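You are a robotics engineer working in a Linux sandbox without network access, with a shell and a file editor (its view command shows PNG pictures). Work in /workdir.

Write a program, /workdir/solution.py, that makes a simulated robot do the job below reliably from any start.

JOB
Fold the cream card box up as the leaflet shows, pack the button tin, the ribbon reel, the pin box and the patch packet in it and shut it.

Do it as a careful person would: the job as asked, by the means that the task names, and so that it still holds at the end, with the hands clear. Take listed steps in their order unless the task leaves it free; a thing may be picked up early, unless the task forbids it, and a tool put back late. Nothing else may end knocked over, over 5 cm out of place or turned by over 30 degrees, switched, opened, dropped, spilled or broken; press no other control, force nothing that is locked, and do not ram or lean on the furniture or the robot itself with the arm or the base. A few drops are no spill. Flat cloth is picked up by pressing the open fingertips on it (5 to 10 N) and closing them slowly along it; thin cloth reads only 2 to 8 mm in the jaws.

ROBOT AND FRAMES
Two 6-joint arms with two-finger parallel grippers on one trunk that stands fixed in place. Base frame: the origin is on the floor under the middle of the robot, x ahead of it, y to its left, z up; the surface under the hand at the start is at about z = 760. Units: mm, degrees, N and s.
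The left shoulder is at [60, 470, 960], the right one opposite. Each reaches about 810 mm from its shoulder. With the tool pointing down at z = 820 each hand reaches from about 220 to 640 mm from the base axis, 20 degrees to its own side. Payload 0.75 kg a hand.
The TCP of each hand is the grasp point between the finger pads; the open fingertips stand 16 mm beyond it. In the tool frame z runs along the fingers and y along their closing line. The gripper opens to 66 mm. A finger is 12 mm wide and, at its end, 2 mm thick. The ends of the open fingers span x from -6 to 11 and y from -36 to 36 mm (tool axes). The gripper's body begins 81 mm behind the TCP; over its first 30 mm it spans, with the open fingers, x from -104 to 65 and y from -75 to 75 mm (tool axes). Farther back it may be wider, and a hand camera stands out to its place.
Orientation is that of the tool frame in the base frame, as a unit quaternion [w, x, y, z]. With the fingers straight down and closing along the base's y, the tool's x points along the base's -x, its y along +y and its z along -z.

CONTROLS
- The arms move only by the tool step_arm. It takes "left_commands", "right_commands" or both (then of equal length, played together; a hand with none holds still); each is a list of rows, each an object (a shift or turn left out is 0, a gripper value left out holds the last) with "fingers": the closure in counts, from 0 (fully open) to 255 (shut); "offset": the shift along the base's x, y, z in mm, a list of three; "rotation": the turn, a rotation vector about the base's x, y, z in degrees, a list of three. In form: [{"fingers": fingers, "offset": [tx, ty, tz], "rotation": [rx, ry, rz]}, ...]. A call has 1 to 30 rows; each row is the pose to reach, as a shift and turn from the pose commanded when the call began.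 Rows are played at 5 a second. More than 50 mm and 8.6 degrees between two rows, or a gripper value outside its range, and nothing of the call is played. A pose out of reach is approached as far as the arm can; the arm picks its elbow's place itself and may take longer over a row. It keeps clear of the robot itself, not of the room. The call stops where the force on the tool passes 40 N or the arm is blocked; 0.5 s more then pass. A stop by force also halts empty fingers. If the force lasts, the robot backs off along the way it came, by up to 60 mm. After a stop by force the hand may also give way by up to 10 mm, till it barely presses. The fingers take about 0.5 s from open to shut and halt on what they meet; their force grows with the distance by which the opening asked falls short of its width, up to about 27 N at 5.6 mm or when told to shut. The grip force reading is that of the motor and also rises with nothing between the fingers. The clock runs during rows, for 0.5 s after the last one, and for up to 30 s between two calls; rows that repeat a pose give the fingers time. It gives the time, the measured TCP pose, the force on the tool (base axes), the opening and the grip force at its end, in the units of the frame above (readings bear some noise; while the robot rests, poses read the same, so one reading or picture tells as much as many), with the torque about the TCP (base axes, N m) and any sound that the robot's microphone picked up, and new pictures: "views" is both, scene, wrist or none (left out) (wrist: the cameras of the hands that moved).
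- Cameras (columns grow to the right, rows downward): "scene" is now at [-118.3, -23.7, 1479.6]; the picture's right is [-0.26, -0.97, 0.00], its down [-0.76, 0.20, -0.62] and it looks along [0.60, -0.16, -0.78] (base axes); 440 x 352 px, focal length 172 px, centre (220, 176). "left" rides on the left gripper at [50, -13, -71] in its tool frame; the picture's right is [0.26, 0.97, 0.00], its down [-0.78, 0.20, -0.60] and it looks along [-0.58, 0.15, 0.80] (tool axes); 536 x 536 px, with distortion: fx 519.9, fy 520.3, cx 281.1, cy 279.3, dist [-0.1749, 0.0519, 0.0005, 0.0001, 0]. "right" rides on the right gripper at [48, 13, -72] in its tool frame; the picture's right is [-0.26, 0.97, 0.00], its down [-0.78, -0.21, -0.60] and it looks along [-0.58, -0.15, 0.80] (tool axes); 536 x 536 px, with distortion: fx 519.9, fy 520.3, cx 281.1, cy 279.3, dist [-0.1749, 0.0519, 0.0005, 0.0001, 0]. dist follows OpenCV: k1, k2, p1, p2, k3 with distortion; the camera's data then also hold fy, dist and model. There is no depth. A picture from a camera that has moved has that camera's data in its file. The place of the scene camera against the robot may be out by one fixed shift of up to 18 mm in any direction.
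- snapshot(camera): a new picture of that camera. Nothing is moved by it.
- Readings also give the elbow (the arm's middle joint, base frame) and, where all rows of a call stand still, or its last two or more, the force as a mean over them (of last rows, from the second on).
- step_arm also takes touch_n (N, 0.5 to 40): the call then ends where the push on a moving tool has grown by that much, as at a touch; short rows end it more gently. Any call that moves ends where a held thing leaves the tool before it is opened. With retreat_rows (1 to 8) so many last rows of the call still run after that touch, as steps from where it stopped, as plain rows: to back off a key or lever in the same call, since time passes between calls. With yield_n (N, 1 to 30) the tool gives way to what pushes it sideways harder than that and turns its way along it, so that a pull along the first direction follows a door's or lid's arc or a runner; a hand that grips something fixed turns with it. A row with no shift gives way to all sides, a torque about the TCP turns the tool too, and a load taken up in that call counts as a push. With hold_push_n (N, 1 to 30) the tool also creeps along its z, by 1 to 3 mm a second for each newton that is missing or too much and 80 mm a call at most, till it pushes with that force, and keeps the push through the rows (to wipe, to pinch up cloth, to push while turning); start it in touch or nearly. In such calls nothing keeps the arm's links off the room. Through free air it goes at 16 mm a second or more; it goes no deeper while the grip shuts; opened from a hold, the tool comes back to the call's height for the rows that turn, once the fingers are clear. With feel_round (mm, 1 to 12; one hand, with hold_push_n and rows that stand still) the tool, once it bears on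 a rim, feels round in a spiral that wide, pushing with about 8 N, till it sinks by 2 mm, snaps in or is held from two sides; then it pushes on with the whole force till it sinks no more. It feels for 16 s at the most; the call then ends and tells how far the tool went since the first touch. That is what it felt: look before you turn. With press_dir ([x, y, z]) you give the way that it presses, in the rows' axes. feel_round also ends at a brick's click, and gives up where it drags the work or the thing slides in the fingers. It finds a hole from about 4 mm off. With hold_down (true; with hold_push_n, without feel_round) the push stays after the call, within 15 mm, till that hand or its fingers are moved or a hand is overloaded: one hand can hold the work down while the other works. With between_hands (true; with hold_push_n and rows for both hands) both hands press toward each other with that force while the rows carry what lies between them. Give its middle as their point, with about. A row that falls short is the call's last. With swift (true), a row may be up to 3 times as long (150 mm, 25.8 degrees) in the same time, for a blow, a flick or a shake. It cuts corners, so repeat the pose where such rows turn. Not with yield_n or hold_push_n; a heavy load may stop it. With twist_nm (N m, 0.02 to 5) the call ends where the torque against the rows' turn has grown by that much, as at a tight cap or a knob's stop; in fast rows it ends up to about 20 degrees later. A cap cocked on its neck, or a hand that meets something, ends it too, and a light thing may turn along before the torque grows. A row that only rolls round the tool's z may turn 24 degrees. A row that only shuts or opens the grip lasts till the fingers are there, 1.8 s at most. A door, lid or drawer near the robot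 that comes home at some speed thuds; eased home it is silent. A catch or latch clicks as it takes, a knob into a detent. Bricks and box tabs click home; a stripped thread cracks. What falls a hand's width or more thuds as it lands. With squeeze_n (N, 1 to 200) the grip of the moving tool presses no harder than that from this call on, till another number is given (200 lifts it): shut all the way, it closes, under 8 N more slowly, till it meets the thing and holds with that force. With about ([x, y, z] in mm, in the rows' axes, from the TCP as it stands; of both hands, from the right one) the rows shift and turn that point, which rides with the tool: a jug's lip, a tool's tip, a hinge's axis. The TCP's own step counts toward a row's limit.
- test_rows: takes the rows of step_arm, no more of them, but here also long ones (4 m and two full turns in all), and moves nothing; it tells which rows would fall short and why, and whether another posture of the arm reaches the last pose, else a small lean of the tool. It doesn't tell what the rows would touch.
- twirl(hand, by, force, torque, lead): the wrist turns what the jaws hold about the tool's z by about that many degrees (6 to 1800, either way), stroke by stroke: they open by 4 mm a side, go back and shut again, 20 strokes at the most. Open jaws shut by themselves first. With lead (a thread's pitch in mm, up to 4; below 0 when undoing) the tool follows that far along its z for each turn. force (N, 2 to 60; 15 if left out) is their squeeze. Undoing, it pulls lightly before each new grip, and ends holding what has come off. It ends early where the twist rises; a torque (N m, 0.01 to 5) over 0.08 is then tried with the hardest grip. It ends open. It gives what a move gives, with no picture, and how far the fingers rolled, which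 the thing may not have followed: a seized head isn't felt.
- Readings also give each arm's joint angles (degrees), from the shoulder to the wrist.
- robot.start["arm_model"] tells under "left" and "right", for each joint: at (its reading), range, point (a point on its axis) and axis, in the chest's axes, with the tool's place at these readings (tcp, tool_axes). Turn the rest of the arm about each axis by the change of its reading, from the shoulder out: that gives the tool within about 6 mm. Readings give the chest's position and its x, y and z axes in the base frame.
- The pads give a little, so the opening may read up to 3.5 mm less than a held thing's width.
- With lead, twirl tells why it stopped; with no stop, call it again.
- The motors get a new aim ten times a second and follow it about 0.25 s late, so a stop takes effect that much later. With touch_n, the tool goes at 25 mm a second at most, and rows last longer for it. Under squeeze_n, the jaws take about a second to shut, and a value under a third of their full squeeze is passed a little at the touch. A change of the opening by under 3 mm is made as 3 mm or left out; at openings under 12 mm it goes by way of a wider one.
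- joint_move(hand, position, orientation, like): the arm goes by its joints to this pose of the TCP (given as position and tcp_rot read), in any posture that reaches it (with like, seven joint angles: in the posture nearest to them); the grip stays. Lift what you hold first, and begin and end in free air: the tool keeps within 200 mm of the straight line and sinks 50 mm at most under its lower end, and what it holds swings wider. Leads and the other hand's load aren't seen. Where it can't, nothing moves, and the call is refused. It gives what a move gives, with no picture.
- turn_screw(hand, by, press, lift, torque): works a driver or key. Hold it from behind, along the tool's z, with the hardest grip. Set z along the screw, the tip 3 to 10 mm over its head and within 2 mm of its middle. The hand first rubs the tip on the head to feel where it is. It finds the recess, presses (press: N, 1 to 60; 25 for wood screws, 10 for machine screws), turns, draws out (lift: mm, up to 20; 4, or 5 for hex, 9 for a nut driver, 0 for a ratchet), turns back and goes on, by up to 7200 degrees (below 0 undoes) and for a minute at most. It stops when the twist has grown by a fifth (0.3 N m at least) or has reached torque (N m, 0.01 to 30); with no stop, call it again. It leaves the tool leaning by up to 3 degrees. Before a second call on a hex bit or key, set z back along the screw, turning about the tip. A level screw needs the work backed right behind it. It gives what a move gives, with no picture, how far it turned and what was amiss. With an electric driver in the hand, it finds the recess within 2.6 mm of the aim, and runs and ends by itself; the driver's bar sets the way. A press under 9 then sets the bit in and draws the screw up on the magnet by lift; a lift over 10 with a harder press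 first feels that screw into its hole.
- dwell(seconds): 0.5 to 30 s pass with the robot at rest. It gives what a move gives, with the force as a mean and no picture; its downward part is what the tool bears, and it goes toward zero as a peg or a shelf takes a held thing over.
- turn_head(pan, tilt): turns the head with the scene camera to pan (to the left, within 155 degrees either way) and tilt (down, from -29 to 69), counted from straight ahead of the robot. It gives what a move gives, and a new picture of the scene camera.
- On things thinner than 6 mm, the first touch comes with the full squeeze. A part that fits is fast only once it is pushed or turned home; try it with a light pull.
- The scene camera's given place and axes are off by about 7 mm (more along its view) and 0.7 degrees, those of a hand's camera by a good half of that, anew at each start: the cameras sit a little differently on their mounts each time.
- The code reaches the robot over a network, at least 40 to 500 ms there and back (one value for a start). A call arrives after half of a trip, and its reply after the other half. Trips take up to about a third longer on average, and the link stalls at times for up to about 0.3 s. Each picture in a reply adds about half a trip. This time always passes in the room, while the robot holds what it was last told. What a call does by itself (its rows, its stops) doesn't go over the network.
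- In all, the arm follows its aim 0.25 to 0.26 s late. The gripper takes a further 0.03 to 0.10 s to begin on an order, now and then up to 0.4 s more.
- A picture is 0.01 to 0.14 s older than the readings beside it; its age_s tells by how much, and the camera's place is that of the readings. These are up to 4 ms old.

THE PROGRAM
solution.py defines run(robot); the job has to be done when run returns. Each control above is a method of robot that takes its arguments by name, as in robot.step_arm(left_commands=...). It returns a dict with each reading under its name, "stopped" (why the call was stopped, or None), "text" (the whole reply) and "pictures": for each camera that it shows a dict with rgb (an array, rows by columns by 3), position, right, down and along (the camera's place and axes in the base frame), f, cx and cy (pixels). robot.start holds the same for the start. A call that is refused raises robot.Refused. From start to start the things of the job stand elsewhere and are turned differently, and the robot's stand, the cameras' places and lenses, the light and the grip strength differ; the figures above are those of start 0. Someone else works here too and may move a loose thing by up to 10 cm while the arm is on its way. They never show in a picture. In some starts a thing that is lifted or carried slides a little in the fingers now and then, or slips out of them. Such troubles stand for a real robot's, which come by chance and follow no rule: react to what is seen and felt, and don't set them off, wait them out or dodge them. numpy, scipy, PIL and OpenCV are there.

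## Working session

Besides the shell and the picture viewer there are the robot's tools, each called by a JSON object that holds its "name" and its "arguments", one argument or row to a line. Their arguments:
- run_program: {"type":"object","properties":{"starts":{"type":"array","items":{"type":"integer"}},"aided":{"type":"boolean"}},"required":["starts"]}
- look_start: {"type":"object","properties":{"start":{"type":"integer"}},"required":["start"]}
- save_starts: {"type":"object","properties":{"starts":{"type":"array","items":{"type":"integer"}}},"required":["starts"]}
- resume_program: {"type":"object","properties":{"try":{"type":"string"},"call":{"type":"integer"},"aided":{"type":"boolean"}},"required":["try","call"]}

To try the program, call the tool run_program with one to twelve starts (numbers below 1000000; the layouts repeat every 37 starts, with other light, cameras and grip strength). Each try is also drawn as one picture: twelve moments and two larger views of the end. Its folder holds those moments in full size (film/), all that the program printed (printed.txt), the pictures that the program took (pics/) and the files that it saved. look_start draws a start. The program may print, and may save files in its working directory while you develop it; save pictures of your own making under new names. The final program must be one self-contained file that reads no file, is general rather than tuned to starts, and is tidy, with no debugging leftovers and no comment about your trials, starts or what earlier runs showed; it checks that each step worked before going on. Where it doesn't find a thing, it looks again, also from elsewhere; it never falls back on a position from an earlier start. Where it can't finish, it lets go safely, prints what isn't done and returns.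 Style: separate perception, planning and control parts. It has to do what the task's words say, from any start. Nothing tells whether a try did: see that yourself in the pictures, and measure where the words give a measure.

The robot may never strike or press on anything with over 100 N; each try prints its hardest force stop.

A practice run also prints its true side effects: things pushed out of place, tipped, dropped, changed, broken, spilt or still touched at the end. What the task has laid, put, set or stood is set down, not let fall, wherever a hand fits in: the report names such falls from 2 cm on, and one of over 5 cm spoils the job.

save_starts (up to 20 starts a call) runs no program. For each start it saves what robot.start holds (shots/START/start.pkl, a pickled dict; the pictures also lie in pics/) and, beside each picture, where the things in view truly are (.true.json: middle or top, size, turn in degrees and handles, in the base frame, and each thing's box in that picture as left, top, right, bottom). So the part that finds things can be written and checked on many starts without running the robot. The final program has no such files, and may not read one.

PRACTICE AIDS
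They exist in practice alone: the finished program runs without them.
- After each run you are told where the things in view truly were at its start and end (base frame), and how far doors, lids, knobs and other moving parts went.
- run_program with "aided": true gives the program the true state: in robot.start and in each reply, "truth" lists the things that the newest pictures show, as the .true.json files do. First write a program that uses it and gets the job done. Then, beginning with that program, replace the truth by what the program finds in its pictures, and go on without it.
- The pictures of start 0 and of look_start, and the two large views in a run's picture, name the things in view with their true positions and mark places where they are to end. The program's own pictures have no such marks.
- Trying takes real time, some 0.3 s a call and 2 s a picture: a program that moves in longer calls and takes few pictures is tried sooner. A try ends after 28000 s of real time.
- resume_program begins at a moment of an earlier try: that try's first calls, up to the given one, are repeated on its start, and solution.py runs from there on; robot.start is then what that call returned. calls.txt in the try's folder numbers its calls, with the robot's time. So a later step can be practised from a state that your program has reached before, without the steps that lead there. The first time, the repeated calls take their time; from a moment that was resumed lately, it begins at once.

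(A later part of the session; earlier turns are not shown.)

View /workdir/v/a.png

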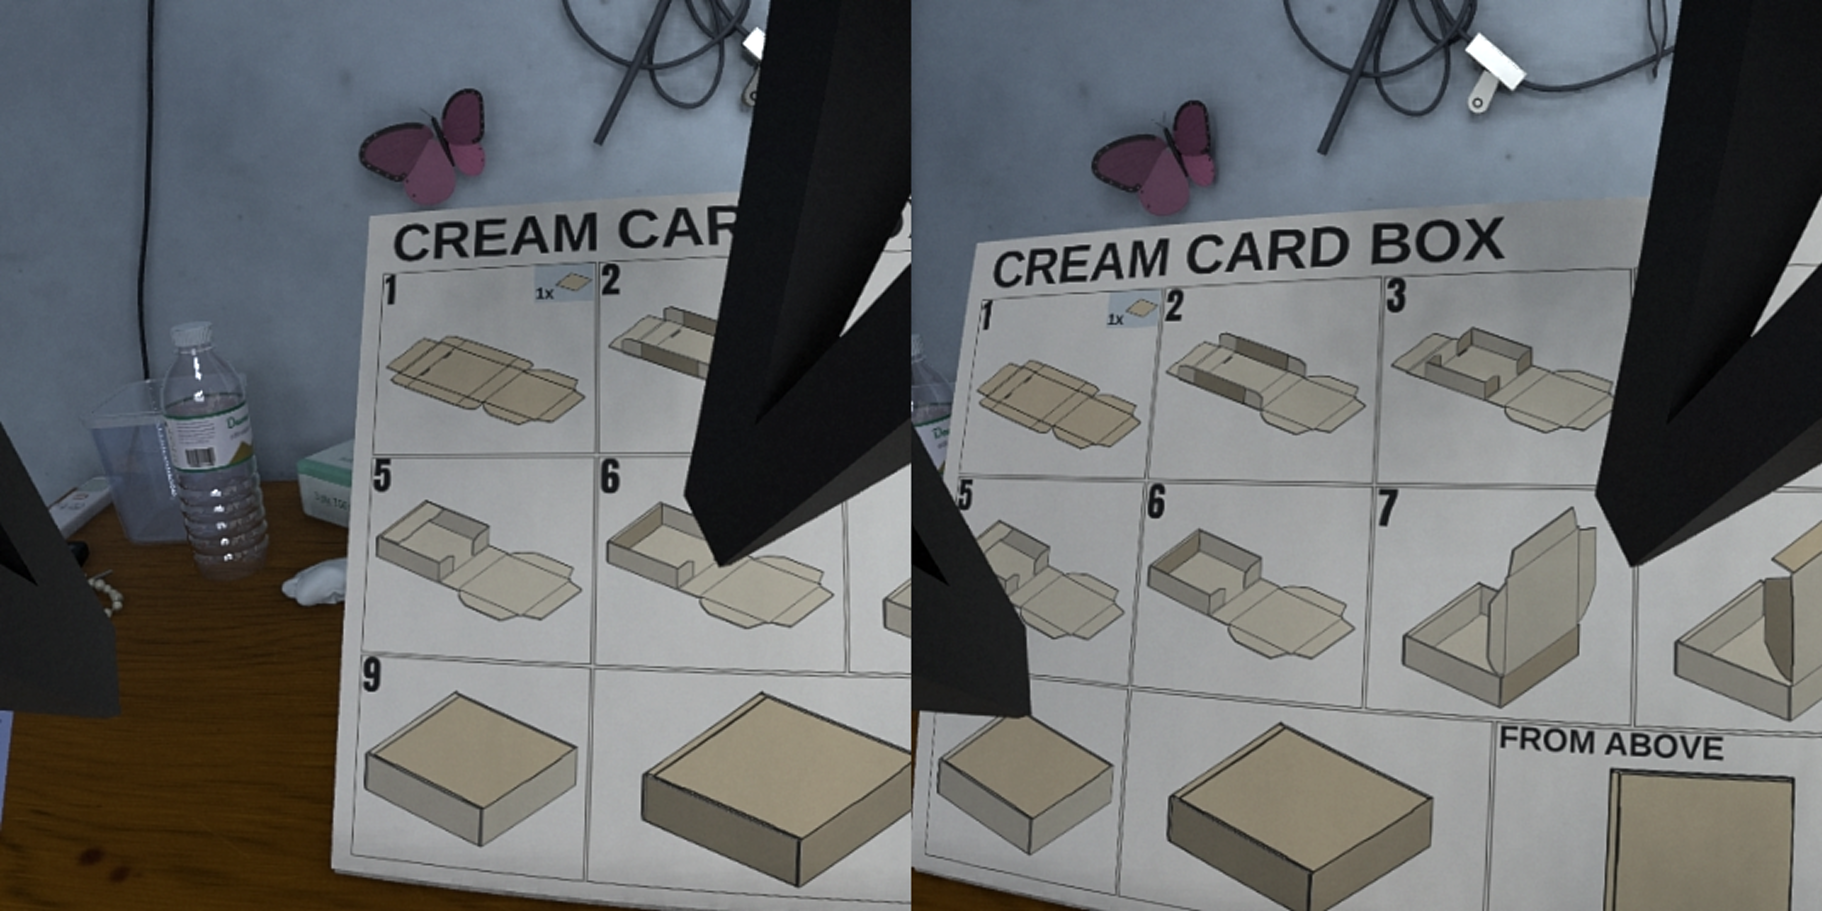

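View /workdir/v/b.png

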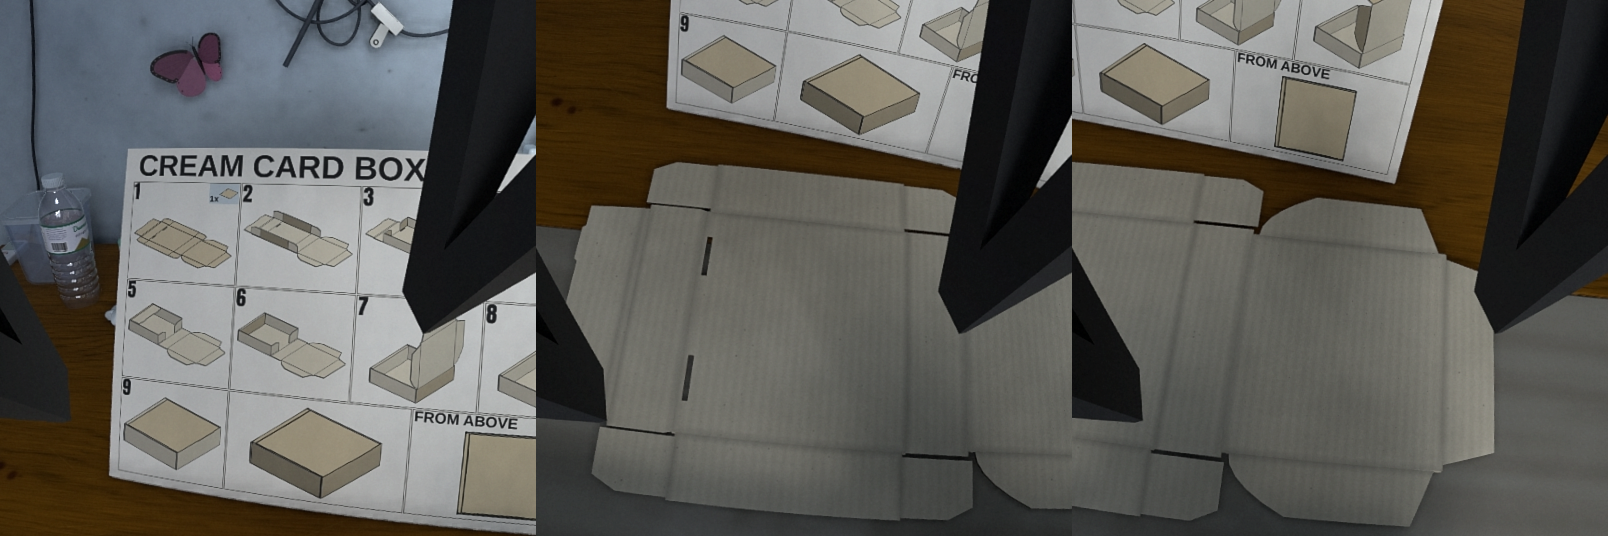

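View /workdir/runs/004_start19/film.png

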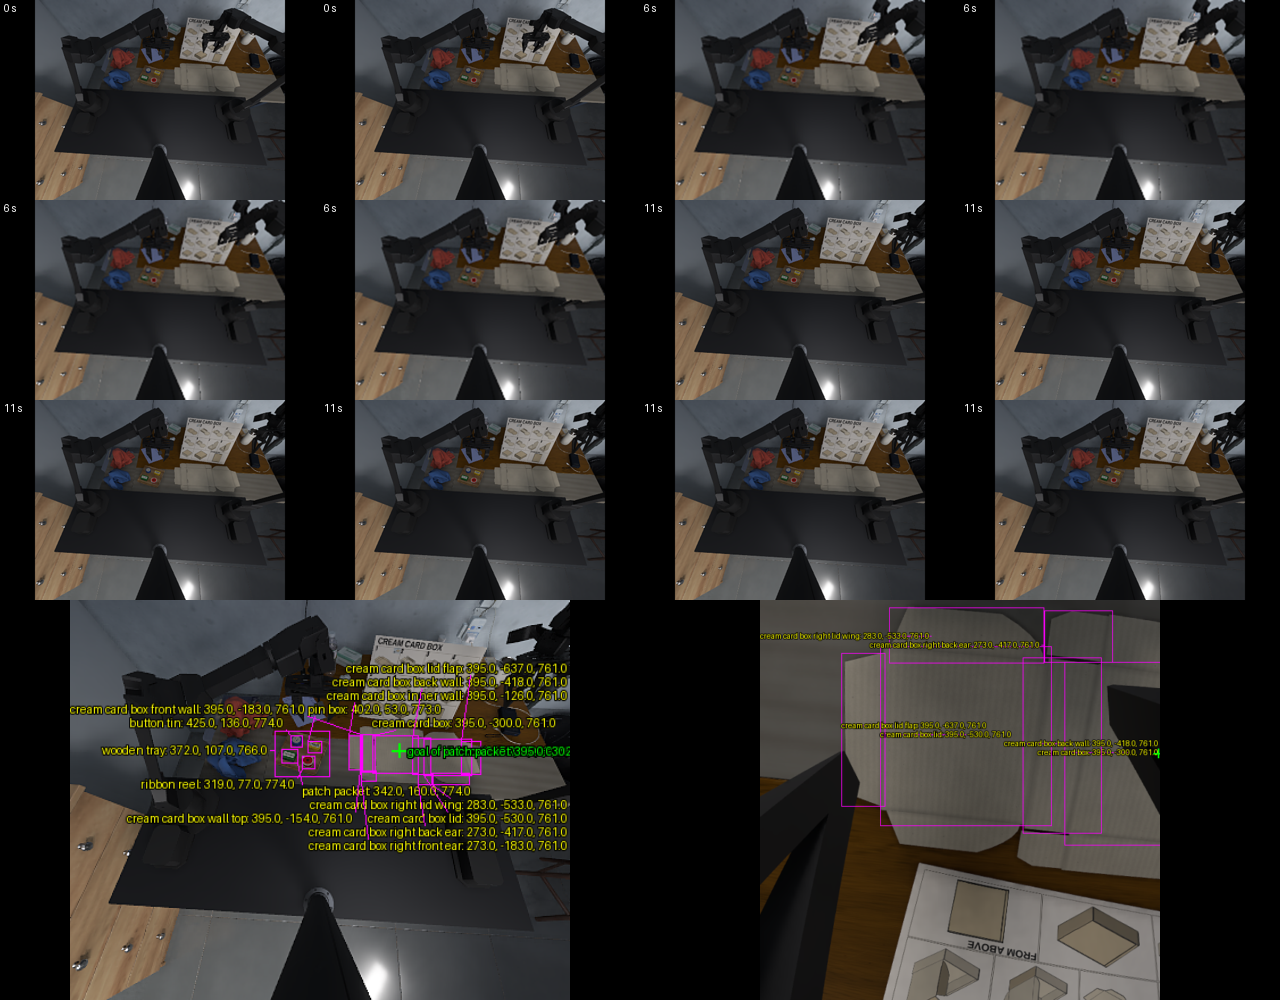

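```bash
cd /workdir; python3 -c "
import cv2
print(cv2.imread('runs/004_start19/film.png').shape, cv2.imread('runs/004_start19/film/05_6s.png').shape)"
```

```text
(1000, 1280, 3) (400, 640, 3)
```

```bash
cd /workdir; cat > dev/hinges.py <<'EOF'
import json,numpy as np,collections
acc=collections.defaultdict(list)
for i in range(37):
    T={}
    for c in ['scene','left','right']:
        for t in json.load(open(f'shots/{i}/pics/000_{c}.true.json'))['things']: T[t['name']]=t
    if 'cream card box' not in T: continue
    b=T['cream card box']; a=np.radians(b['yaw']-180); c=np.array(b['centre'][:2])
    R=np.array([[np.cos(a),np.sin(a)],[-np.sin(a),np.cos(a)]])
    if i>30: print(i,b['centre'],round(np.degrees(a))%360,T.get('wooden tray',{}).get('centre'),T.get('wooden tray',{}).get('yaw'))
    for n,t in T.items():
        if 'pivot' in t:
            acc[n].append(np.r_[R@(np.array(t['pivot'][:2])-c),t['pivot'][2],R@(np.array(t['centre'][:2])-c)])
for n,v in acc.items():
    v=np.array(v); print(n,len(v),np.round(v.mean(0),2))
EOF
python3 dev/hinges.py; python3 - <<'EOF'
import pickle,numpy as np
from scipy.spatial.transform import Rotation as Rot
np.set_printoptions(precision=3,suppress=True)
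for i in (0,1,5,19):
  s=pickle.load(open(f'/workdir/shots/{i}/start.pkl','rb'))
  for h in ('left','right'):
    m=s['arm_model'][h]
    P=np.array(m['point']);A=np.array(m['axis']);q=np.array(m['at']);t=np.array(m['tcp']);T=np.array(m['tool_axes']).T
    # undo joints from the last to the first
    P=P.copy();A=A.copy()
    for j in range(6,-1,-1):
        if j==2: continue
        R=Rot.from_rotvec(-np.radians(q[j])*A[j]/np.linalg.norm(A[j])).as_matrix()
        for k in range(j+1,7):
            P[k]=P[j]+R@(P[k]-P[j]);A[k]=R@A[k]
        t=P[j]+R@(t-P[j]);T=R@T
    if i==0: print(h,P,A,t,T,sep='\n')
    qq=s[h+'_tcp_rot'];Rt=Rot.from_quat([qq[1],qq[2],qq[3],qq[0]]).as_matrix()
    c=s['pictures'][h]
    print(i,h,Rt.T@(c['position']-np.array(s[h+'_position'])),Rt.T@c['right'],Rt.T@c['down'],Rt.T@c['along'],c['f'],c['cx'])
EOF
```

```text
31 [367.0, -157.0, 761.0] 2 None None
32 [423.0, -250.0, 761.0] 354 None None
33 [445.0, -350.0, 761.0] 0 [414.0, 36.0, 766.0] -154.0
34 [474.0, -204.0, 761.0] 349 [420.0, 154.0, 766.0] 91.0
35 [399.0, -254.0, 761.0] 22 [406.0, 98.0, 766.0] -101.0
36 [389.0, -302.0, 761.0] 354 [350.0, 118.0, 766.0] 168.0
cream card box right side 37 [-9.6630e+01  0.0000e+00  7.6103e+02 -1.2210e+02  1.0000e-02]
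cream card box front wall 37 [3.0000e-02 9.1480e+01 7.6100e+02 8.0000e-02 1.1725e+02]
cream card box right front ear 35 [-122.78   88.18  761.   -121.95  117.52]
cream card box wall top 36 [-6.0000e-02  1.4249e+02  7.6100e+02  3.0000e-02  1.4613e+02]
cream card box inner wall 35 [4.0000e-02 1.4928e+02 7.6100e+02 1.0000e-02 1.7444e+02]
cream card box back wall 31 [ 6.0000e-02 -9.1590e+01  7.6103e+02  3.0000e-02 -1.1740e+02]
cream card box left side 29 [9.6320e+01 1.1000e-01 7.6107e+02 1.2212e+02 9.0000e-02]
cream card box right back ear 32 [-122.78  -88.36  761.03 -121.91 -116.82]
cream card box left front ear 33 [122.76  88.18 761.06 122.06 117.47]
cream card box right lid wing 3 [ -91.18 -229.74  761.   -110.94 -232.57]
cream card box left back ear 7 [ 122.9   -88.45  761.    122.12 -116.84]
cream card box lid 2 [ 3.4000e-01 -1.4262e+02  7.6100e+02  5.8000e-01 -2.2949e+02]
left
[[ 60.    470.    -48.   ]
 [ 60.    470.      0.   ]
 [ 60.    470.      0.   ]
 [119.519 470.037 299.989]
 [119.528 470.036 500.013]
 [119.476 470.063 599.994]
 [119.434 470.041 704.711]]
[[ 0.  0. -1.]
 [ 0.  1.  0.]
 [ 0.  0.  0.]
 [ 0.  1. -0.]
 [ 0.  0. -1.]
 [ 0.  1. -0.]
 [ 0. -0. -1.]]
[119.336 470.06  799.725]
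[[ 1.     0.001 -0.001]
 [-0.001  1.     0.   ]
 [ 0.001 -0.     1.   ]]
0 left [ 49.434 -13.49  -71.603] [ 0.256  0.967 -0.   ] [-0.775  0.205 -0.597] [-0.578  0.153  0.802] 519.9 281.1
right
[[  60.    -470.     -48.1  ]
 [  60.    -470.      -0.   ]
 [  60.    -470.      -0.   ]
 [ 119.502 -470.021  299.99 ]
 [ 119.443 -469.951  500.03 ]
 [ 119.414 -469.986  600.063]
 [ 119.472 -470.034  704.875]]
[[ 0.  0.  1.]
 [-0.  1.  0.]
 [ 0.  0.  0.]
 [-0.  1. -0.]
 [-0.  0.  1.]
 [ 0.  1. -0.]
 [-0.  0.  1.]]
[ 119.397 -470.002  799.885]
[[ 1.    -0.001 -0.001]
 [ 0.001  1.     0.   ]
 [ 0.001 -0.     1.   ]]
0 right [ 49.007  12.764 -73.144] [-0.257  0.966  0.   ] [-0.776 -0.206 -0.596] [-0.577 -0.153  0.803] 519.9 281.1
1 left [ 48.543 -13.175 -72.307] [ 0.257  0.966 -0.   ] [-0.776  0.206 -0.596] [-0.576  0.153  0.803] 519.9 281.1
1 right [ 48.735  13.608 -73.68 ] [-0.257  0.966  0.001] [-0.776 -0.206 -0.596] [-0.575 -0.153  0.803] 519.9 281.1
5 left [ 48.672 -13.322 -72.481] [ 0.257  0.966 -0.001] [-0.776  0.206 -0.596] [-0.576  0.154  0.803] 519.9 281.1
5 right [ 48.509  13.711 -73.588] [-0.255  0.967 -0.   ] [-0.777 -0.205 -0.595] [-0.575 -0.151  0.804] 519.9 281.1
19 left [ 48.803 -12.53  -72.519] [ 0.258  0.966 -0.002] [-0.775  0.206 -0.597] [-0.576  0.155  0.802] 519.9 281.1
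19 right [ 47.88   13.299 -73.545] [-0.255  0.967 -0.002] [-0.776 -0.206 -0.597] [-0.577 -0.151  0.802] 519.9 281.1
```

```bash
cd /workdir; cat > dev/vt.py <<'EOF'
import numpy as np, cv2, json
from scipy.spatial.transform import Rotation as Rot
def load(path):
    c=json.load(open(path.replace('.png','.json'))); c['rgb']=cv2.imread(path)[:,:,::-1].copy()
    return c
def camR(c):
    R=np.array([c['right'],c['down'],c['along']],float).T
    u,_,vt=np.linalg.svd(R); return u@vt
def proj(c,P,R=None,t=None):
    R=camR(c) if R is None else R; t=np.array(c['position']) if t is None else t
    X=(np.asarray(P,float)-t)@R
    x=X[...,0]/X[...,2]; y=X[...,1]/X[...,2]
    if 'dist' in c:
        k1,k2,p1,p2,k3=c['dist']; r2=x*x+y*y; s=1+k1*r2+k2*r2*r2
        x,y=x*s+2*p1*x*y+p2*(r2+2*x*x), y*s+p1*(r2+2*y*y)+2*p2*x*y
    return np.stack([c['cx']+c['f']*x,c['cy']+c.get('fy',c['f'])*y],-1)
def rectify(c,x0,x1,y0,y1,z,s,R=None,t=None):
    # picture: up = +x, left = +y
    X,Y=np.meshgrid(np.arange(x1,x0,-1/s),np.arange(y1,y0,-1/s),indexing='ij')
    uv=proj(c,np.stack([X,Y,np.full_like(X,z)],-1),R,t).astype(np.float32)
    return cv2.remap(c['rgb'],uv[...,0],uv[...,1],cv2.INTER_CUBIC)
EOF
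cat > dev/rect0.py <<'EOF'
import sys; sys.path.insert(0,'/workdir/dev')
from vt import *
from scipy.optimize import least_squares
from scipy.ndimage import map_coordinates, gaussian_filter
C=np.array([395,-300,0.])
out=[]
for n,lines in ((5,[('y',91.5,-80,-15),('y',91.5,15,80),('y',-91.5,-80,80),('x',96.5,-80,80),('x',-96.5,-80,80)]),(6,[('y',-91.5,-80,80),('y',-142.6,-80,80),('y',-316,-70,70),('x',91.5,-300,-160),('x',-91.5,-300,-160)])):
    c=load(f'/workdir/runs/004_start19/pics/00{n}_right.png')
    im=rectify(c,395-170,395+170,-300-380,-300+220,763,2.5)
    im=np.clip(im*1.6,0,255).astype(np.uint8)
    for y in (91.5,-91.5,142.5,149.3,-142.6,-316):
        u=int((220-y)*2.5); cv2.line(im,(u,400),(u,450),(255,0,0),1)
    for x in (96.5,-96.5):
        v=int((170-x)*2.5); cv2.line(im,(500,v),(600,v),(255,0,0),1)
    out.append(im)
cv2.imwrite('/workdir/v/a.png',np.vstack(out)[:,:,::-1])
EOF
python3 dev/rect0.py
```

```text
(no output)
```

View /workdir/v/a.png

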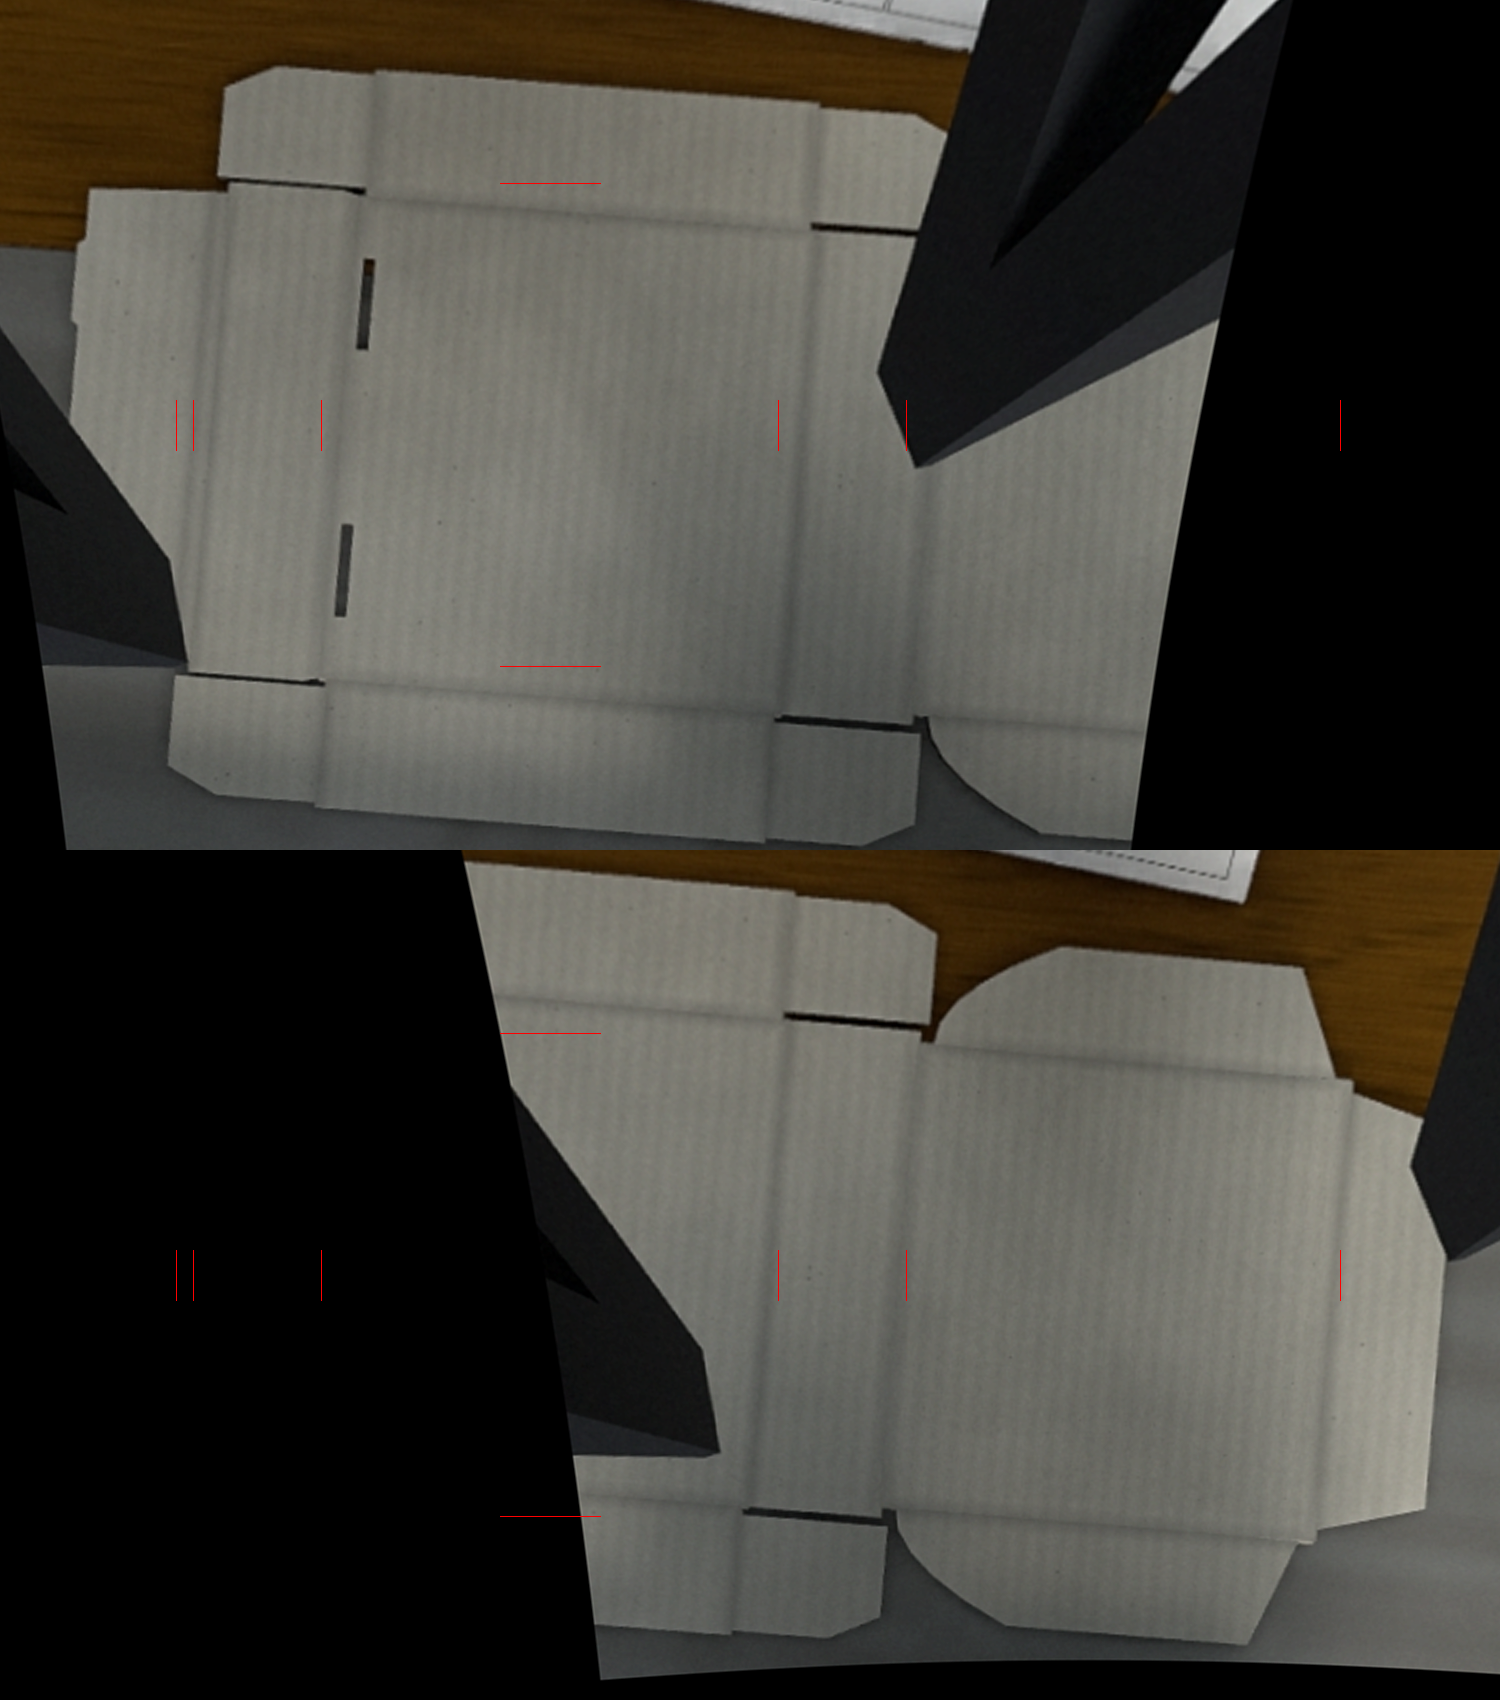

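```bash
cd /workdir; cat > dev/rect1.py <<'EOF'
import sys; sys.path.insert(0,'/workdir/dev')
from vt import *
from scipy.optimize import least_squares
np.set_printoptions(precision=2,suppress=True)
C=np.array([395,-300,760.])
# name: (x,y) symmetric; observations (img, name, sign, u, v)
P=dict(sf=(147.5,88.5),sb=(147.5,-88.5),e1=(146,126),e2=(136,146),e3=(99,146),b1=(146,-126),b2=(136,-145),b3=(99,-145),
 s1=(71,87),s2=(71,82),s3=(35,82),s4=(35,87),iw=(92,197),w1=(131,-195),w2=(131,-292),w3=(92,-308),l1=(92,-316),f1=(87,-316),f2=(78,-358),bw=(96,-143),w0=(92,-148),t1=(70,197),t2=(36,197),fw=(97,142.5))
O=[(0,'sf',1,376,70),(0,'sb',1,820,103),(0,'sf',-1,315,806),(0,'sb',-1,765,843),(0,'e1',1,278,66),(0,'e2',1,224,88),(0,'e3',1,218,177),
(0,'e1',-1,217,794),(0,'e2',-1,168,765),(0,'e3',-1,176,675),(0,'s1',1,364,259),(0,'s2',1,375,260),(0,'s3',1,368,350),(0,'s4',1,357,348),
(0,'s4',-1,342,524),(0,'s3',-1,353,525),(0,'s2',-1,346,617),(0,'s1',-1,335,615),(0,'iw',1,90,187),(0,'t1',1,86,238),(0,'t2',1,77,325),(0,'fw',1,229,183),
(0,'b1',1,916,114),(0,'b1',-1,862,846),(0,'b2',-1,914,824),(0,'b3',-1,920,734),(0,'w1',-1,1040,832),(0,'w0',-1,928,716),(0,'bw',-1,913,725),
(1,'sb',1,795,891),(1,'b1',1,890,904),(1,'b2',1,937,934),(1,'b3',1,930,1024),(1,'bw',1,922,1031),(1,'w0',1,934,1043),(1,'w1',1,1060,947),(1,'w2',1,1302,967),(1,'w3',1,1335,1078),(1,'l1',1,1353,1080),(1,'f1',1,1353,1093),
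(1,'f2',-1,1425,1508),(1,'f1',-1,1317,1530),(1,'l1',-1,1315,1544),(1,'w3',-1,1298,1543),(1,'w2',-1,1247,1644),(1,'w1',-1,1006,1625),(1,'w0',-1,897,1510),(1,'bw',-1,881,1517),(1,'b3',-1,887,1527),(1,'b2',-1,880,1616),(1,'b1',-1,830,1637),(1,'sb',-1,731,1634)]
cs=[load(f'/workdir/runs/004_start19/pics/00{n}_right.png') for n in (5,6)]
obs=[proj(cs[i],[395+170-(v-850*i)/2.5,-300+220-u/2.5,763]) for i,n,s,u,v in O]
names=list(P)
def pose(x,i):
    return Rot.from_rotvec(x[6*i:6*i+3]).as_matrix()@camR(cs[i]), np.array(cs[i]['position'])+x[6*i+3:6*i+6]
def res(x):
    Q=dict(zip(names,x[12:].reshape(-1,2))); r=[]
    for (i,n,s,u,v),o in zip(O,obs):
        r+=list(proj(cs[i],C+[s*Q[n][0],Q[n][1],3],*pose(x,i))-o)
    r+=[5*(Q['sf'][1]-88.4),5*(Q['sb'][1]+88.4),5*(Q['l1'][1]+316),2*(Q['bw'][1]+142.6),2*(Q['fw'][1]-142.5),2*(Q['sf'][0]-147.5)]
    return np.array(r)
s=least_squares(res,np.r_[np.zeros(12),np.array([P[n] for n in names]).ravel()])
print(np.degrees(s.x[:3]),s.x[3:6],np.degrees(s.x[6:9]),s.x[9:12],np.abs(s.fun).max(),s.fun.std())
for n,q in zip(names,s.x[12:].reshape(-1,2)): print(n,q)
a=rectify(cs[0],395-10,395+160,-300+60,-300+210,763,5,*pose(s.x,0))
b=rectify(cs[1],395-10,395+160,-300-220,-300-70,763,5,*pose(s.x,1))
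for im,y1 in ((a,210),(b,-70)):
    im[:]=np.clip(im*1.6,0,255)
    for x in range(0,160,10):
        for y in range(y1,y1-150,-10): cv2.circle(im,((y1-y)*5,(160-x)*5),1 if (x%50 or y%50) else 3,(255,0,0),-1)
cv2.imwrite('/workdir/v/a.png',np.hstack([a,b])[:,:,::-1])
EOF
python3 dev/rect1.py
```

```text
[ 0.47 -1.05  4.51] [ 2.86 -5.47 -6.85] [-1.14 -0.13  4.7 ] [ 4.04 -1.23 -3.9 ] 0.6270795191961724 0.23871857137899435
sf [147.27  88.42]
sb [147.21 -88.42]
e1 [145.4  127.54]
e2 [135.35 148.02]
e3 [ 99.62 147.69]
b1 [ 145.4  -126.71]
b2 [ 135.4  -145.97]
b3 [  99.97 -145.91]
s1 [71.1  86.97]
s2 [71.35 82.58]
s3 [34.97 82.62]
s4 [35.14 87.  ]
iw [ 91.64 198.32]
w1 [ 134.8 -195.4]
w2 [ 135.21 -291.81]
w3 [  93.08 -308.78]
l1 [  92.92 -315.98]
f1 [  87.46 -316.16]
f2 [  75.09 -358.59]
bw [  96.55 -142.84]
w0 [  92.76 -148.69]
t1 [ 71.09 198.15]
t2 [ 36.05 198.74]
fw [ 97.33 142.63]
```

View /workdir/v/a.png

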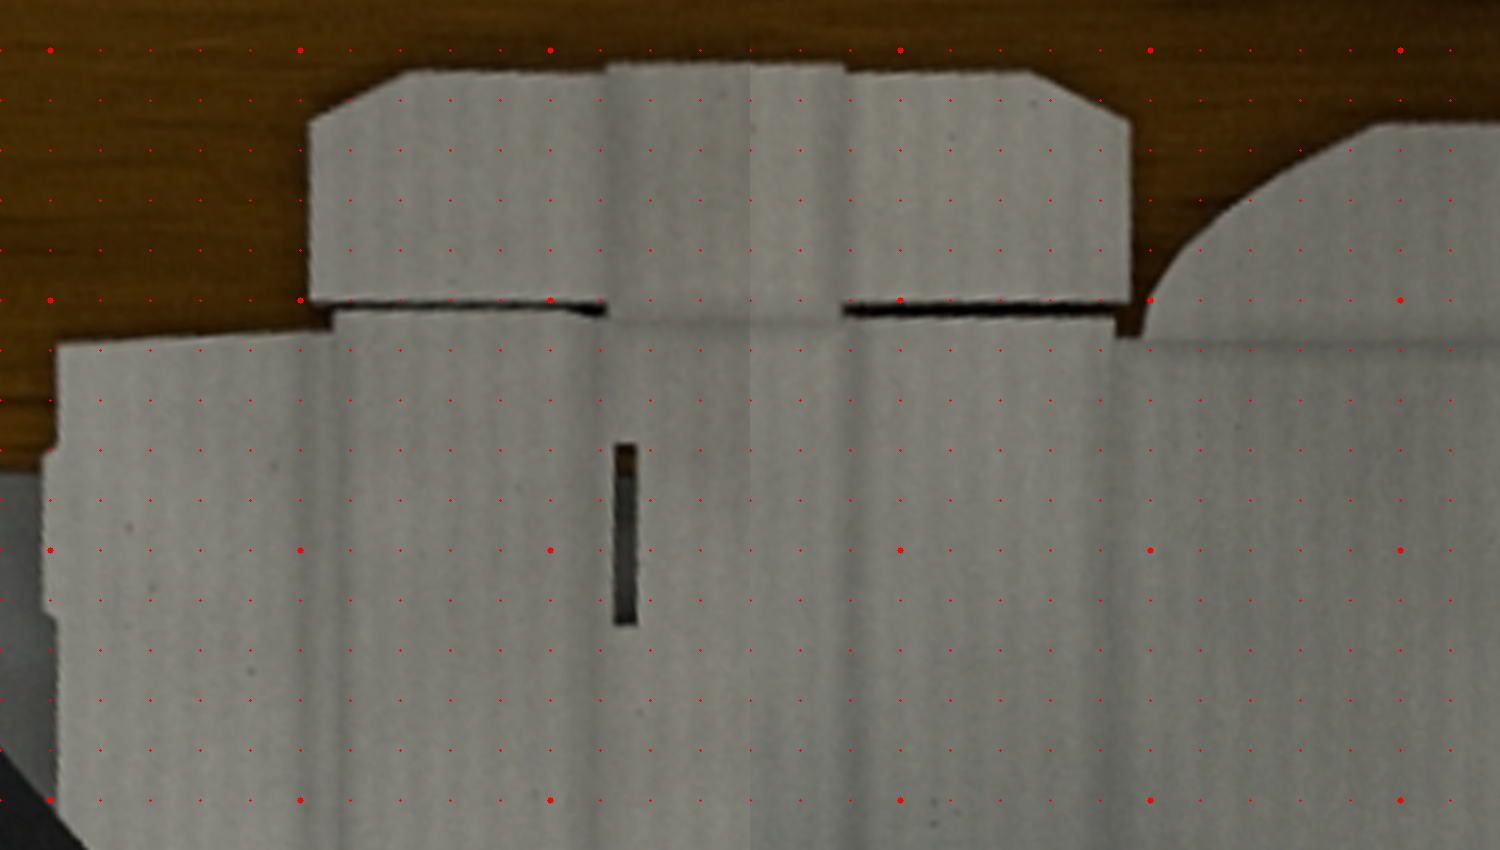

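```bash
cd /workdir; cat > dev/core.py <<'EOF'
import numpy as np, cv2
from scipy.spatial.transform import Rotation as Rot
np.set_printoptions(precision=1,suppress=True,linewidth=200)
def rot(axis,deg):
    a=np.eye(3)['xyz'.index(axis)] if isinstance(axis,str) else np.asarray(axis,float)/np.linalg.norm(axis)
    return Rot.from_rotvec(a*np.radians(deg)).as_matrix()
def pose(R=None,p=(0,0,0)):
    T=np.eye(4)
    if R is not None: T[:3,:3]=R
    T[:3,3]=p; return T
def inv(T): return pose(T[:3,:3].T,-T[:3,:3].T@T[:3,3])
def apply(T,P): return np.asarray(P,float)@T[:3,:3].T+T[:3,3]
def rotvec(R): return Rot.from_matrix(R).as_rotvec(degrees=True)
def from_rotvec(v): return Rot.from_rotvec(np.asarray(v,float),degrees=True).as_matrix()
def turn_about(axis,point,deg):
    R=rot(axis,deg); p=np.asarray(point,float); return pose(R,p-R@p)
def blend(A,B,t):
    return pose(from_rotvec(t*rotvec(B[:3,:3]@A[:3,:3].T))@A[:3,:3],A[:3,3]+t*(B[:3,3]-A[:3,3]))
def unit(v): v=np.asarray(v,float); return v/np.linalg.norm(v)
DOWN=np.diag([-1.,1,-1])
SH={'left':np.array([60,470,960.]),'right':np.array([60,-470,960.])}
LIM=np.array([[-175,175],[-104,70],[2,178],[-175,175],[-105,126],[-175,175]],float)
def joints_of(reply,h):
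    q=np.array(reply[h+'_joint angles'],float)[[0,1,3,4,5,6]]
    return q*([-1,1,1,-1,1,-1] if h=='left' else 1)
def fk(h,q,frames=False):
    T=pose(None,SH[h]); F=[]
    for ax,a,off in zip('zyyzyz',q,([0,0,0],[59.5,0,300],[0,0,200],[0,0,100],[0,0,104.8],[0,0,95.1])):
        T=T@pose(rot(ax,a)); F.append(T); T=T@pose(None,off)
    return (T,F) if frames else T
def ik(h,T):
    w=T[:3,3]-199.9*T[:3,2]-SH[h]; r=np.hypot(w[0],w[1]); d=np.linalg.norm(w); L1=np.hypot(59.5,300); L2=300; b=np.degrees(np.arctan2(59.5,300))
    c=(d*d-L1*L1-L2*L2)/(2*L1*L2)
    if abs(c)>1: return None
    e=np.arccos(c); q1=np.degrees(np.arctan2(w[1],w[0]))
    q2=np.degrees(np.arctan2(r,w[2])-np.arctan2(L2*np.sin(e),L1+L2*np.cos(e)))-b; q3=np.degrees(e)+b
    M=(rot('z',q1)@rot('y',q2+q3)).T@T[:3,:3]
    q5=np.degrees(np.arccos(np.clip(M[2,2],-1,1))); q4=np.degrees(np.arctan2(M[1,2],M[0,2])); q6=np.degrees(np.arctan2(M[2,1],-M[2,0]))
    return np.array([q1,q2,q3,q4,q5,q6])
CAM={'right':(np.array([48.6,13.3,-73.4]),np.array([[-0.2565,0.9665,0],[-0.776,-0.206,-0.596],[-0.576,-0.153,0.803]]).T),
     'left':(np.array([48.8,-13.2,-72.4]),np.array([[0.2565,0.9665,0],[-0.776,0.206,-0.596],[-0.576,0.153,0.803]]).T)}
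def ortho(R):
    u,_,vt=np.linalg.svd(R); return u@vt
CAMT={h:pose(ortho(R),p) for h,(p,R) in CAM.items()}
def look_pose(h,eye,target,down):
    z=unit(np.subtract(target,eye)); x=unit(np.cross(down,z)); return pose(np.array([x,np.cross(z,x),z]).T,eye)@inv(CAMT[h])
def tcp_of(reply,h):
    q=reply[h+'_tcp_rot']; return pose(Rot.from_quat([q[1],q[2],q[3],q[0]]).as_matrix(),reply[h+'_position'])
EOF
cat > dev/e1.py <<'EOF'
class Arm:
    def __init__(s,robot,name):
        s.r=robot; s.n=name; s.cmd=tcp_of(robot.start,name)
    def go(s,T,views='none',f=None,step=40,**k):
        d=T[:3,3]-s.cmd[:3,3]; rv=rotvec(T[:3,:3]@s.cmd[:3,:3].T)
        n=int(max(1,np.ceil(np.linalg.norm(d)/step),np.ceil(np.linalg.norm(rv)/8)))
        rows=[dict(offset=list(d*(i+1)/n),rotation=list(rv*(i+1)/n)) for i in range(n)]
        if f is not None:
            for r in rows: r['fingers']=f
        rows+= [rows[-1]]*3
        o=s.r.step_arm(**{s.n+'_commands':rows},views=views,**k)
        s.cmd=T; M=tcp_of(o,s.n)
        print(s.n,'cmd',T[:3,3],'err',M[:3,3]-T[:3,3],rotvec(M[:3,:3]@T[:3,:3].T),o[s.n+'_wrist_force'],o['stopped'],o[s.n+'_finger_gap'],joints_of(o,s.n),ik(s.n,T))
        return o
def run(robot):
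    R=Arm(robot,'right'); L=Arm(robot,'left')
    P=np.array([330,-170,900.])
    L.go(look_pose('left',P+[0,330,130],P+[0,0,60],[0,0,1]))
    for yaw in (0,90):
        R.go(pose(rot('z',yaw)@DOWN,P),f=0); robot.snapshot(camera='left'); robot.snapshot(camera='right')
        R.go(pose(rot('z',yaw)@DOWN,P),f=255); robot.snapshot(camera='left'); robot.snapshot(camera='right')
    for f in (200,150,100,50):
        R.go(pose(rot('z',90)@DOWN,P),f=f);  robot.snapshot(camera='right')
    R.go(pose(rot('z',-45)@DOWN,P),f=0); robot.snapshot(camera='left')
EOF
cat dev/core.py dev/e1.py > solution.py; python3 -c "
exec(open('solution.py').read())
P=np.array([330,-170,900.]);T=look_pose('left',P+[0,330,130],P+[0,0,60],[0,0,1]);print(T,ik('left',T),fk('left',ik('left',T)))"
```

```text
[[   0.3    1.    -0.   330.2]
 [   0.7   -0.2   -0.7   74.2]
 [  -0.6    0.2   -0.7 1009.2]
 [   0.     0.     0.     1. ]] [-44.3   6.3 101.7 -39.7  47.9  81.6] [[   0.3    1.    -0.   330.2]
 [   0.7   -0.2   -0.7   74.2]
 [  -0.6    0.2   -0.7 1009.2]
 [   0.     0.     0.     1. ]]
```

{"name": "run_program", "arguments": {
  "starts": [19]
}}

```text
start 19: the program ran to its end; ended at 28 s after 23 calls; force stops 0; side effects: none; picture: runs/005_start19/film.png
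truly, at the start (base frame, mm): cream card box middle [395.0, -300.0, 761.0], turned 180.0 degrees; button tin middle [425.0, 136.0, 774.0], turned -106.0 degrees; cream card box inside top [395.0, -302.0, 763.0], turned 180.0 degrees; ribbon reel middle [319.0, 77.0, 774.0], turned -106.0 degrees; pin box middle [402.0, 53.0, 773.0], turned -106.0 degrees; patch packet middle [342.0, 160.0, 774.0], turned -106.0 degrees; cream card box left side middle [517.0, -300.0, 761.0], turned to -0.0 degrees (shut 90.0, open 0.0); cream card box front wall middle [395.0, -183.0, 761.0], turned to -0.0 degrees (shut 90.0, open 0.0); cream card box back wall middle [395.0, -418.0, 761.0], turned to -0.0 degrees (shut 90.0, open 0.0); cream card box left front ear middle [517.0, -183.0, 761.0], turned to -0.0 degrees (shut 90.0, open 0.0); cream card box wall top middle [395.0, -154.0, 761.0], turned to 0.0 degrees (shut 90.0, open 0.0); cream card box left back ear middle [517.0, -417.0, 761.0], turned to 0.0 degrees (shut 90.0, open 0.0); cream card box right side middle [273.0, -300.0, 761.0], turned to 0.0 degrees (shut 90.0, open 0.0); leaflet middle [673.0, -370.0, 893.0], turned -97.0 degrees; cream card box inner wall middle [395.0, -126.0, 761.0], turned to 0.0 degrees (shut 90.0, open 0.0); wooden tray middle [372.0, 107.0, 766.0], turned -106.0 degrees
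truly, at the end (base frame, mm): cream card box middle [395.0, -300.0, 761.0], turned 180.0 degrees; button tin middle [425.0, 136.0, 774.0], turned -106.0 degrees; cream card box inside top [395.0, -302.0, 763.0], turned 180.0 degrees; ribbon reel middle [319.0, 77.0, 774.0], turned -106.0 degrees; pin box middle [402.0, 53.0, 773.0], turned -106.0 degrees; patch packet middle [342.0, 160.0, 774.0], turned -106.0 degrees; cream card box right front ear middle [273.0, -183.0, 761.0], turned to -0.0 degrees (shut 90.0, open 0.0); cream card box front wall middle [395.0, -183.0, 761.0], turned to -0.0 degrees (shut 90.0, open 0.0); cream card box wall top middle [395.0, -154.0, 761.0], turned to 0.0 degrees (shut 90.0, open 0.0); cream card box inner wall middle [395.0, -126.0, 761.0], turned to 0.0 degrees (shut 90.0, open 0.0); cream card box right side middle [273.0, -300.0, 761.0], turned to 0.0 degrees (shut 90.0, open 0.0); cream card box left front ear middle [517.0, -183.0, 761.0], turned to -0.0 degrees (shut 90.0, open 0.0); wooden tray middle [372.0, 107.0, 766.0], turned -106.0 degrees; cream card box left side middle [517.0, -300.0, 761.0], turned to -0.0 degrees (shut 90.0, open 0.0); cream card box right back ear middle [273.0, -417.0, 761.0], turned to 0.0 degrees (shut 90.0, open 0.0); cream card box back wall middle [395.0, -418.0, 761.0], turned to -0.0 degrees (shut 90.0, open 0.0)
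truly, parts that move: cream card box left side turns from 90 (shut) to 0 (open) degrees: -0 at the start, -0 to -0 on the way, -0 at the end; cream card box front wall turns from 90 (shut) to 0 (open) degrees: -0 at the start, -0 to -0 on the way, -0 at the end; cream card box back wall turns from 90 (shut) to 0 (open) degrees: -0 at the start, -0 to -0 on the way, -0 at the end; cream card box left front ear turns from 90 (shut) to 0 (open) degrees: -0 at the start, -0 to -0 on the way, -0 at the end; cream card box wall top turns from 90 (shut) to 0 (open) degrees: 0 at the start, 0 to 0 on the way, 0 at the end; cream card box left back ear turns from 90 (shut) to 0 (open) degrees: 0 at the start, 0 to 0 on the way, 0 at the end; cream card box right side turns from 90 (shut) to 0 (open) degrees: 0 at the start, 0 to 0 on the way, 0 at the end; cream card box inner wall turns from 90 (shut) to 0 (open) degrees: 0 at the start, 0 to 0 on the way, 0 at the end
left cmd [ 330.2   74.2 1009.2] err [-0.7  1.4  5.9] [ 0.2  1.1 -0.8] [0.2, -0.3, 0.3] None 66.1 [-43.8   6.4 100.3 -39.5  50.5  81.1] [-44.3   6.3 101.7 -39.7  47.9  81.6]
right cmd [ 330. -170.  900.] err [0.  0.2 5.4] [ 0.2 -0.6  0.3] [0.7, 0.1, 1.6] None 66.1 [ 48.2  14.3 101.5  -0.3  63.6  48. ] [ 48.   15.1 101.6   0.   63.4  48. ]
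right cmd [ 330. -170.  900.] err [-0.5 -0.6  4.1] [ 0.2 -0.6  0.1] [0.1, 0.9, 0.8] None 0.0 [ 48.2  14.3 101.8  -0.3  63.3  48.2] [ 48.   15.1 101.6   0.   63.4  48. ]
right cmd [ 330. -170.  900.] err [-1.6 -1.8  1.2] [ 0.3  0.8 -0.2] [-1.4, -1.9, -0.6] None 66.1 [ 47.6  14.7 101.8   0.8  63.8 -42.7] [ 48.   15.1 101.6   0.   63.4 -42. ]
right cmd [ 330. -170.  900.] err [-2.  -2.3  1.2] [ 0.1  1.1 -0.1] [-1.5, -1.7, -1.2] None 0.0 [ 47.6  14.8 101.7   0.8  64.1 -42.7] [ 48.   15.1 101.6   0.   63.4 -42. ]
right cmd [ 330. -170.  900.] err [-1.8 -2.1  1.3] [0.3 1.1 0. ] [-1.6, -0.8, 0.3] None 14.0 [ 47.5  14.8 101.6   1.1  64.1 -43.1] [ 48.   15.1 101.6   0.   63.4 -42. ]
right cmd [ 330. -170.  900.] err [-1.8 -2.1  1.2] [0.2 1.2 0. ] [-0.3, 0.7, -0.3] None 27.0 [ 47.5  14.9 101.6   1.1  64.2 -43.1] [ 48.   15.1 101.6   0.   63.4 -42. ]
right cmd [ 330. -170.  900.] err [-1.6 -2.   1.3] [0.2 1.2 0. ] [-2.0, -1.4, 0.0] None 40.0 [ 47.5  14.9 101.6   1.1  64.2 -43.1] [ 48.   15.1 101.6   0.   63.4 -42. ]
right cmd [ 330. -170.  900.] err [-1.4 -1.8  1.3] [0.3 1.1 0. ] [-1.2, -1.1, -0.7] None 52.9 [ 47.5  14.9 101.5   1.1  64.2 -43.1] [ 48.   15.1 101.6   0.   63.4 -42. ]
right cmd [ 330. -170.  900.] err [-1.9 -2.9  0.5] [-1.3 -0.3  0.2] [-0.5, -0.5, 1.0] None 66.1 [ 48.4  14.9 101.7  -1.1  64.2  93.7] [ 48.   15.1 101.6   0.   63.4  93. ]
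```

```bash
cd /workdir; ls runs/005_start19/pics | grep png | tr '\n' ' '; python3 -c "
import cv2, numpy as np,glob
fs=sorted(glob.glob('runs/005_start19/pics/*_left.png'))[1:]
ims=[cv2.rotate(cv2.imread(f),cv2.ROTATE_180) for f in fs]
fs=sorted(glob.glob('runs/005_start19/pics/*_right.png'))[1:3]
ims+=[cv2.imread(f) for f in fs]
ims=[(255*(i/255.)**0.5).astype(np.uint8) for i in ims]
cv2.imwrite('v/a.png',np.vstack([np.hstack(ims[:3]),np.hstack([ims[3],ims[4],ims[6]])]))
"
```

```text
000_left.png 000_right.png 000_scene.png 004_left.png 005_right.png 007_left.png 008_right.png 011_left.png 012_right.png 014_left.png 015_right.png 017_right.png 020_right.png 022_right.png 024_right.png 027_left.png 
```

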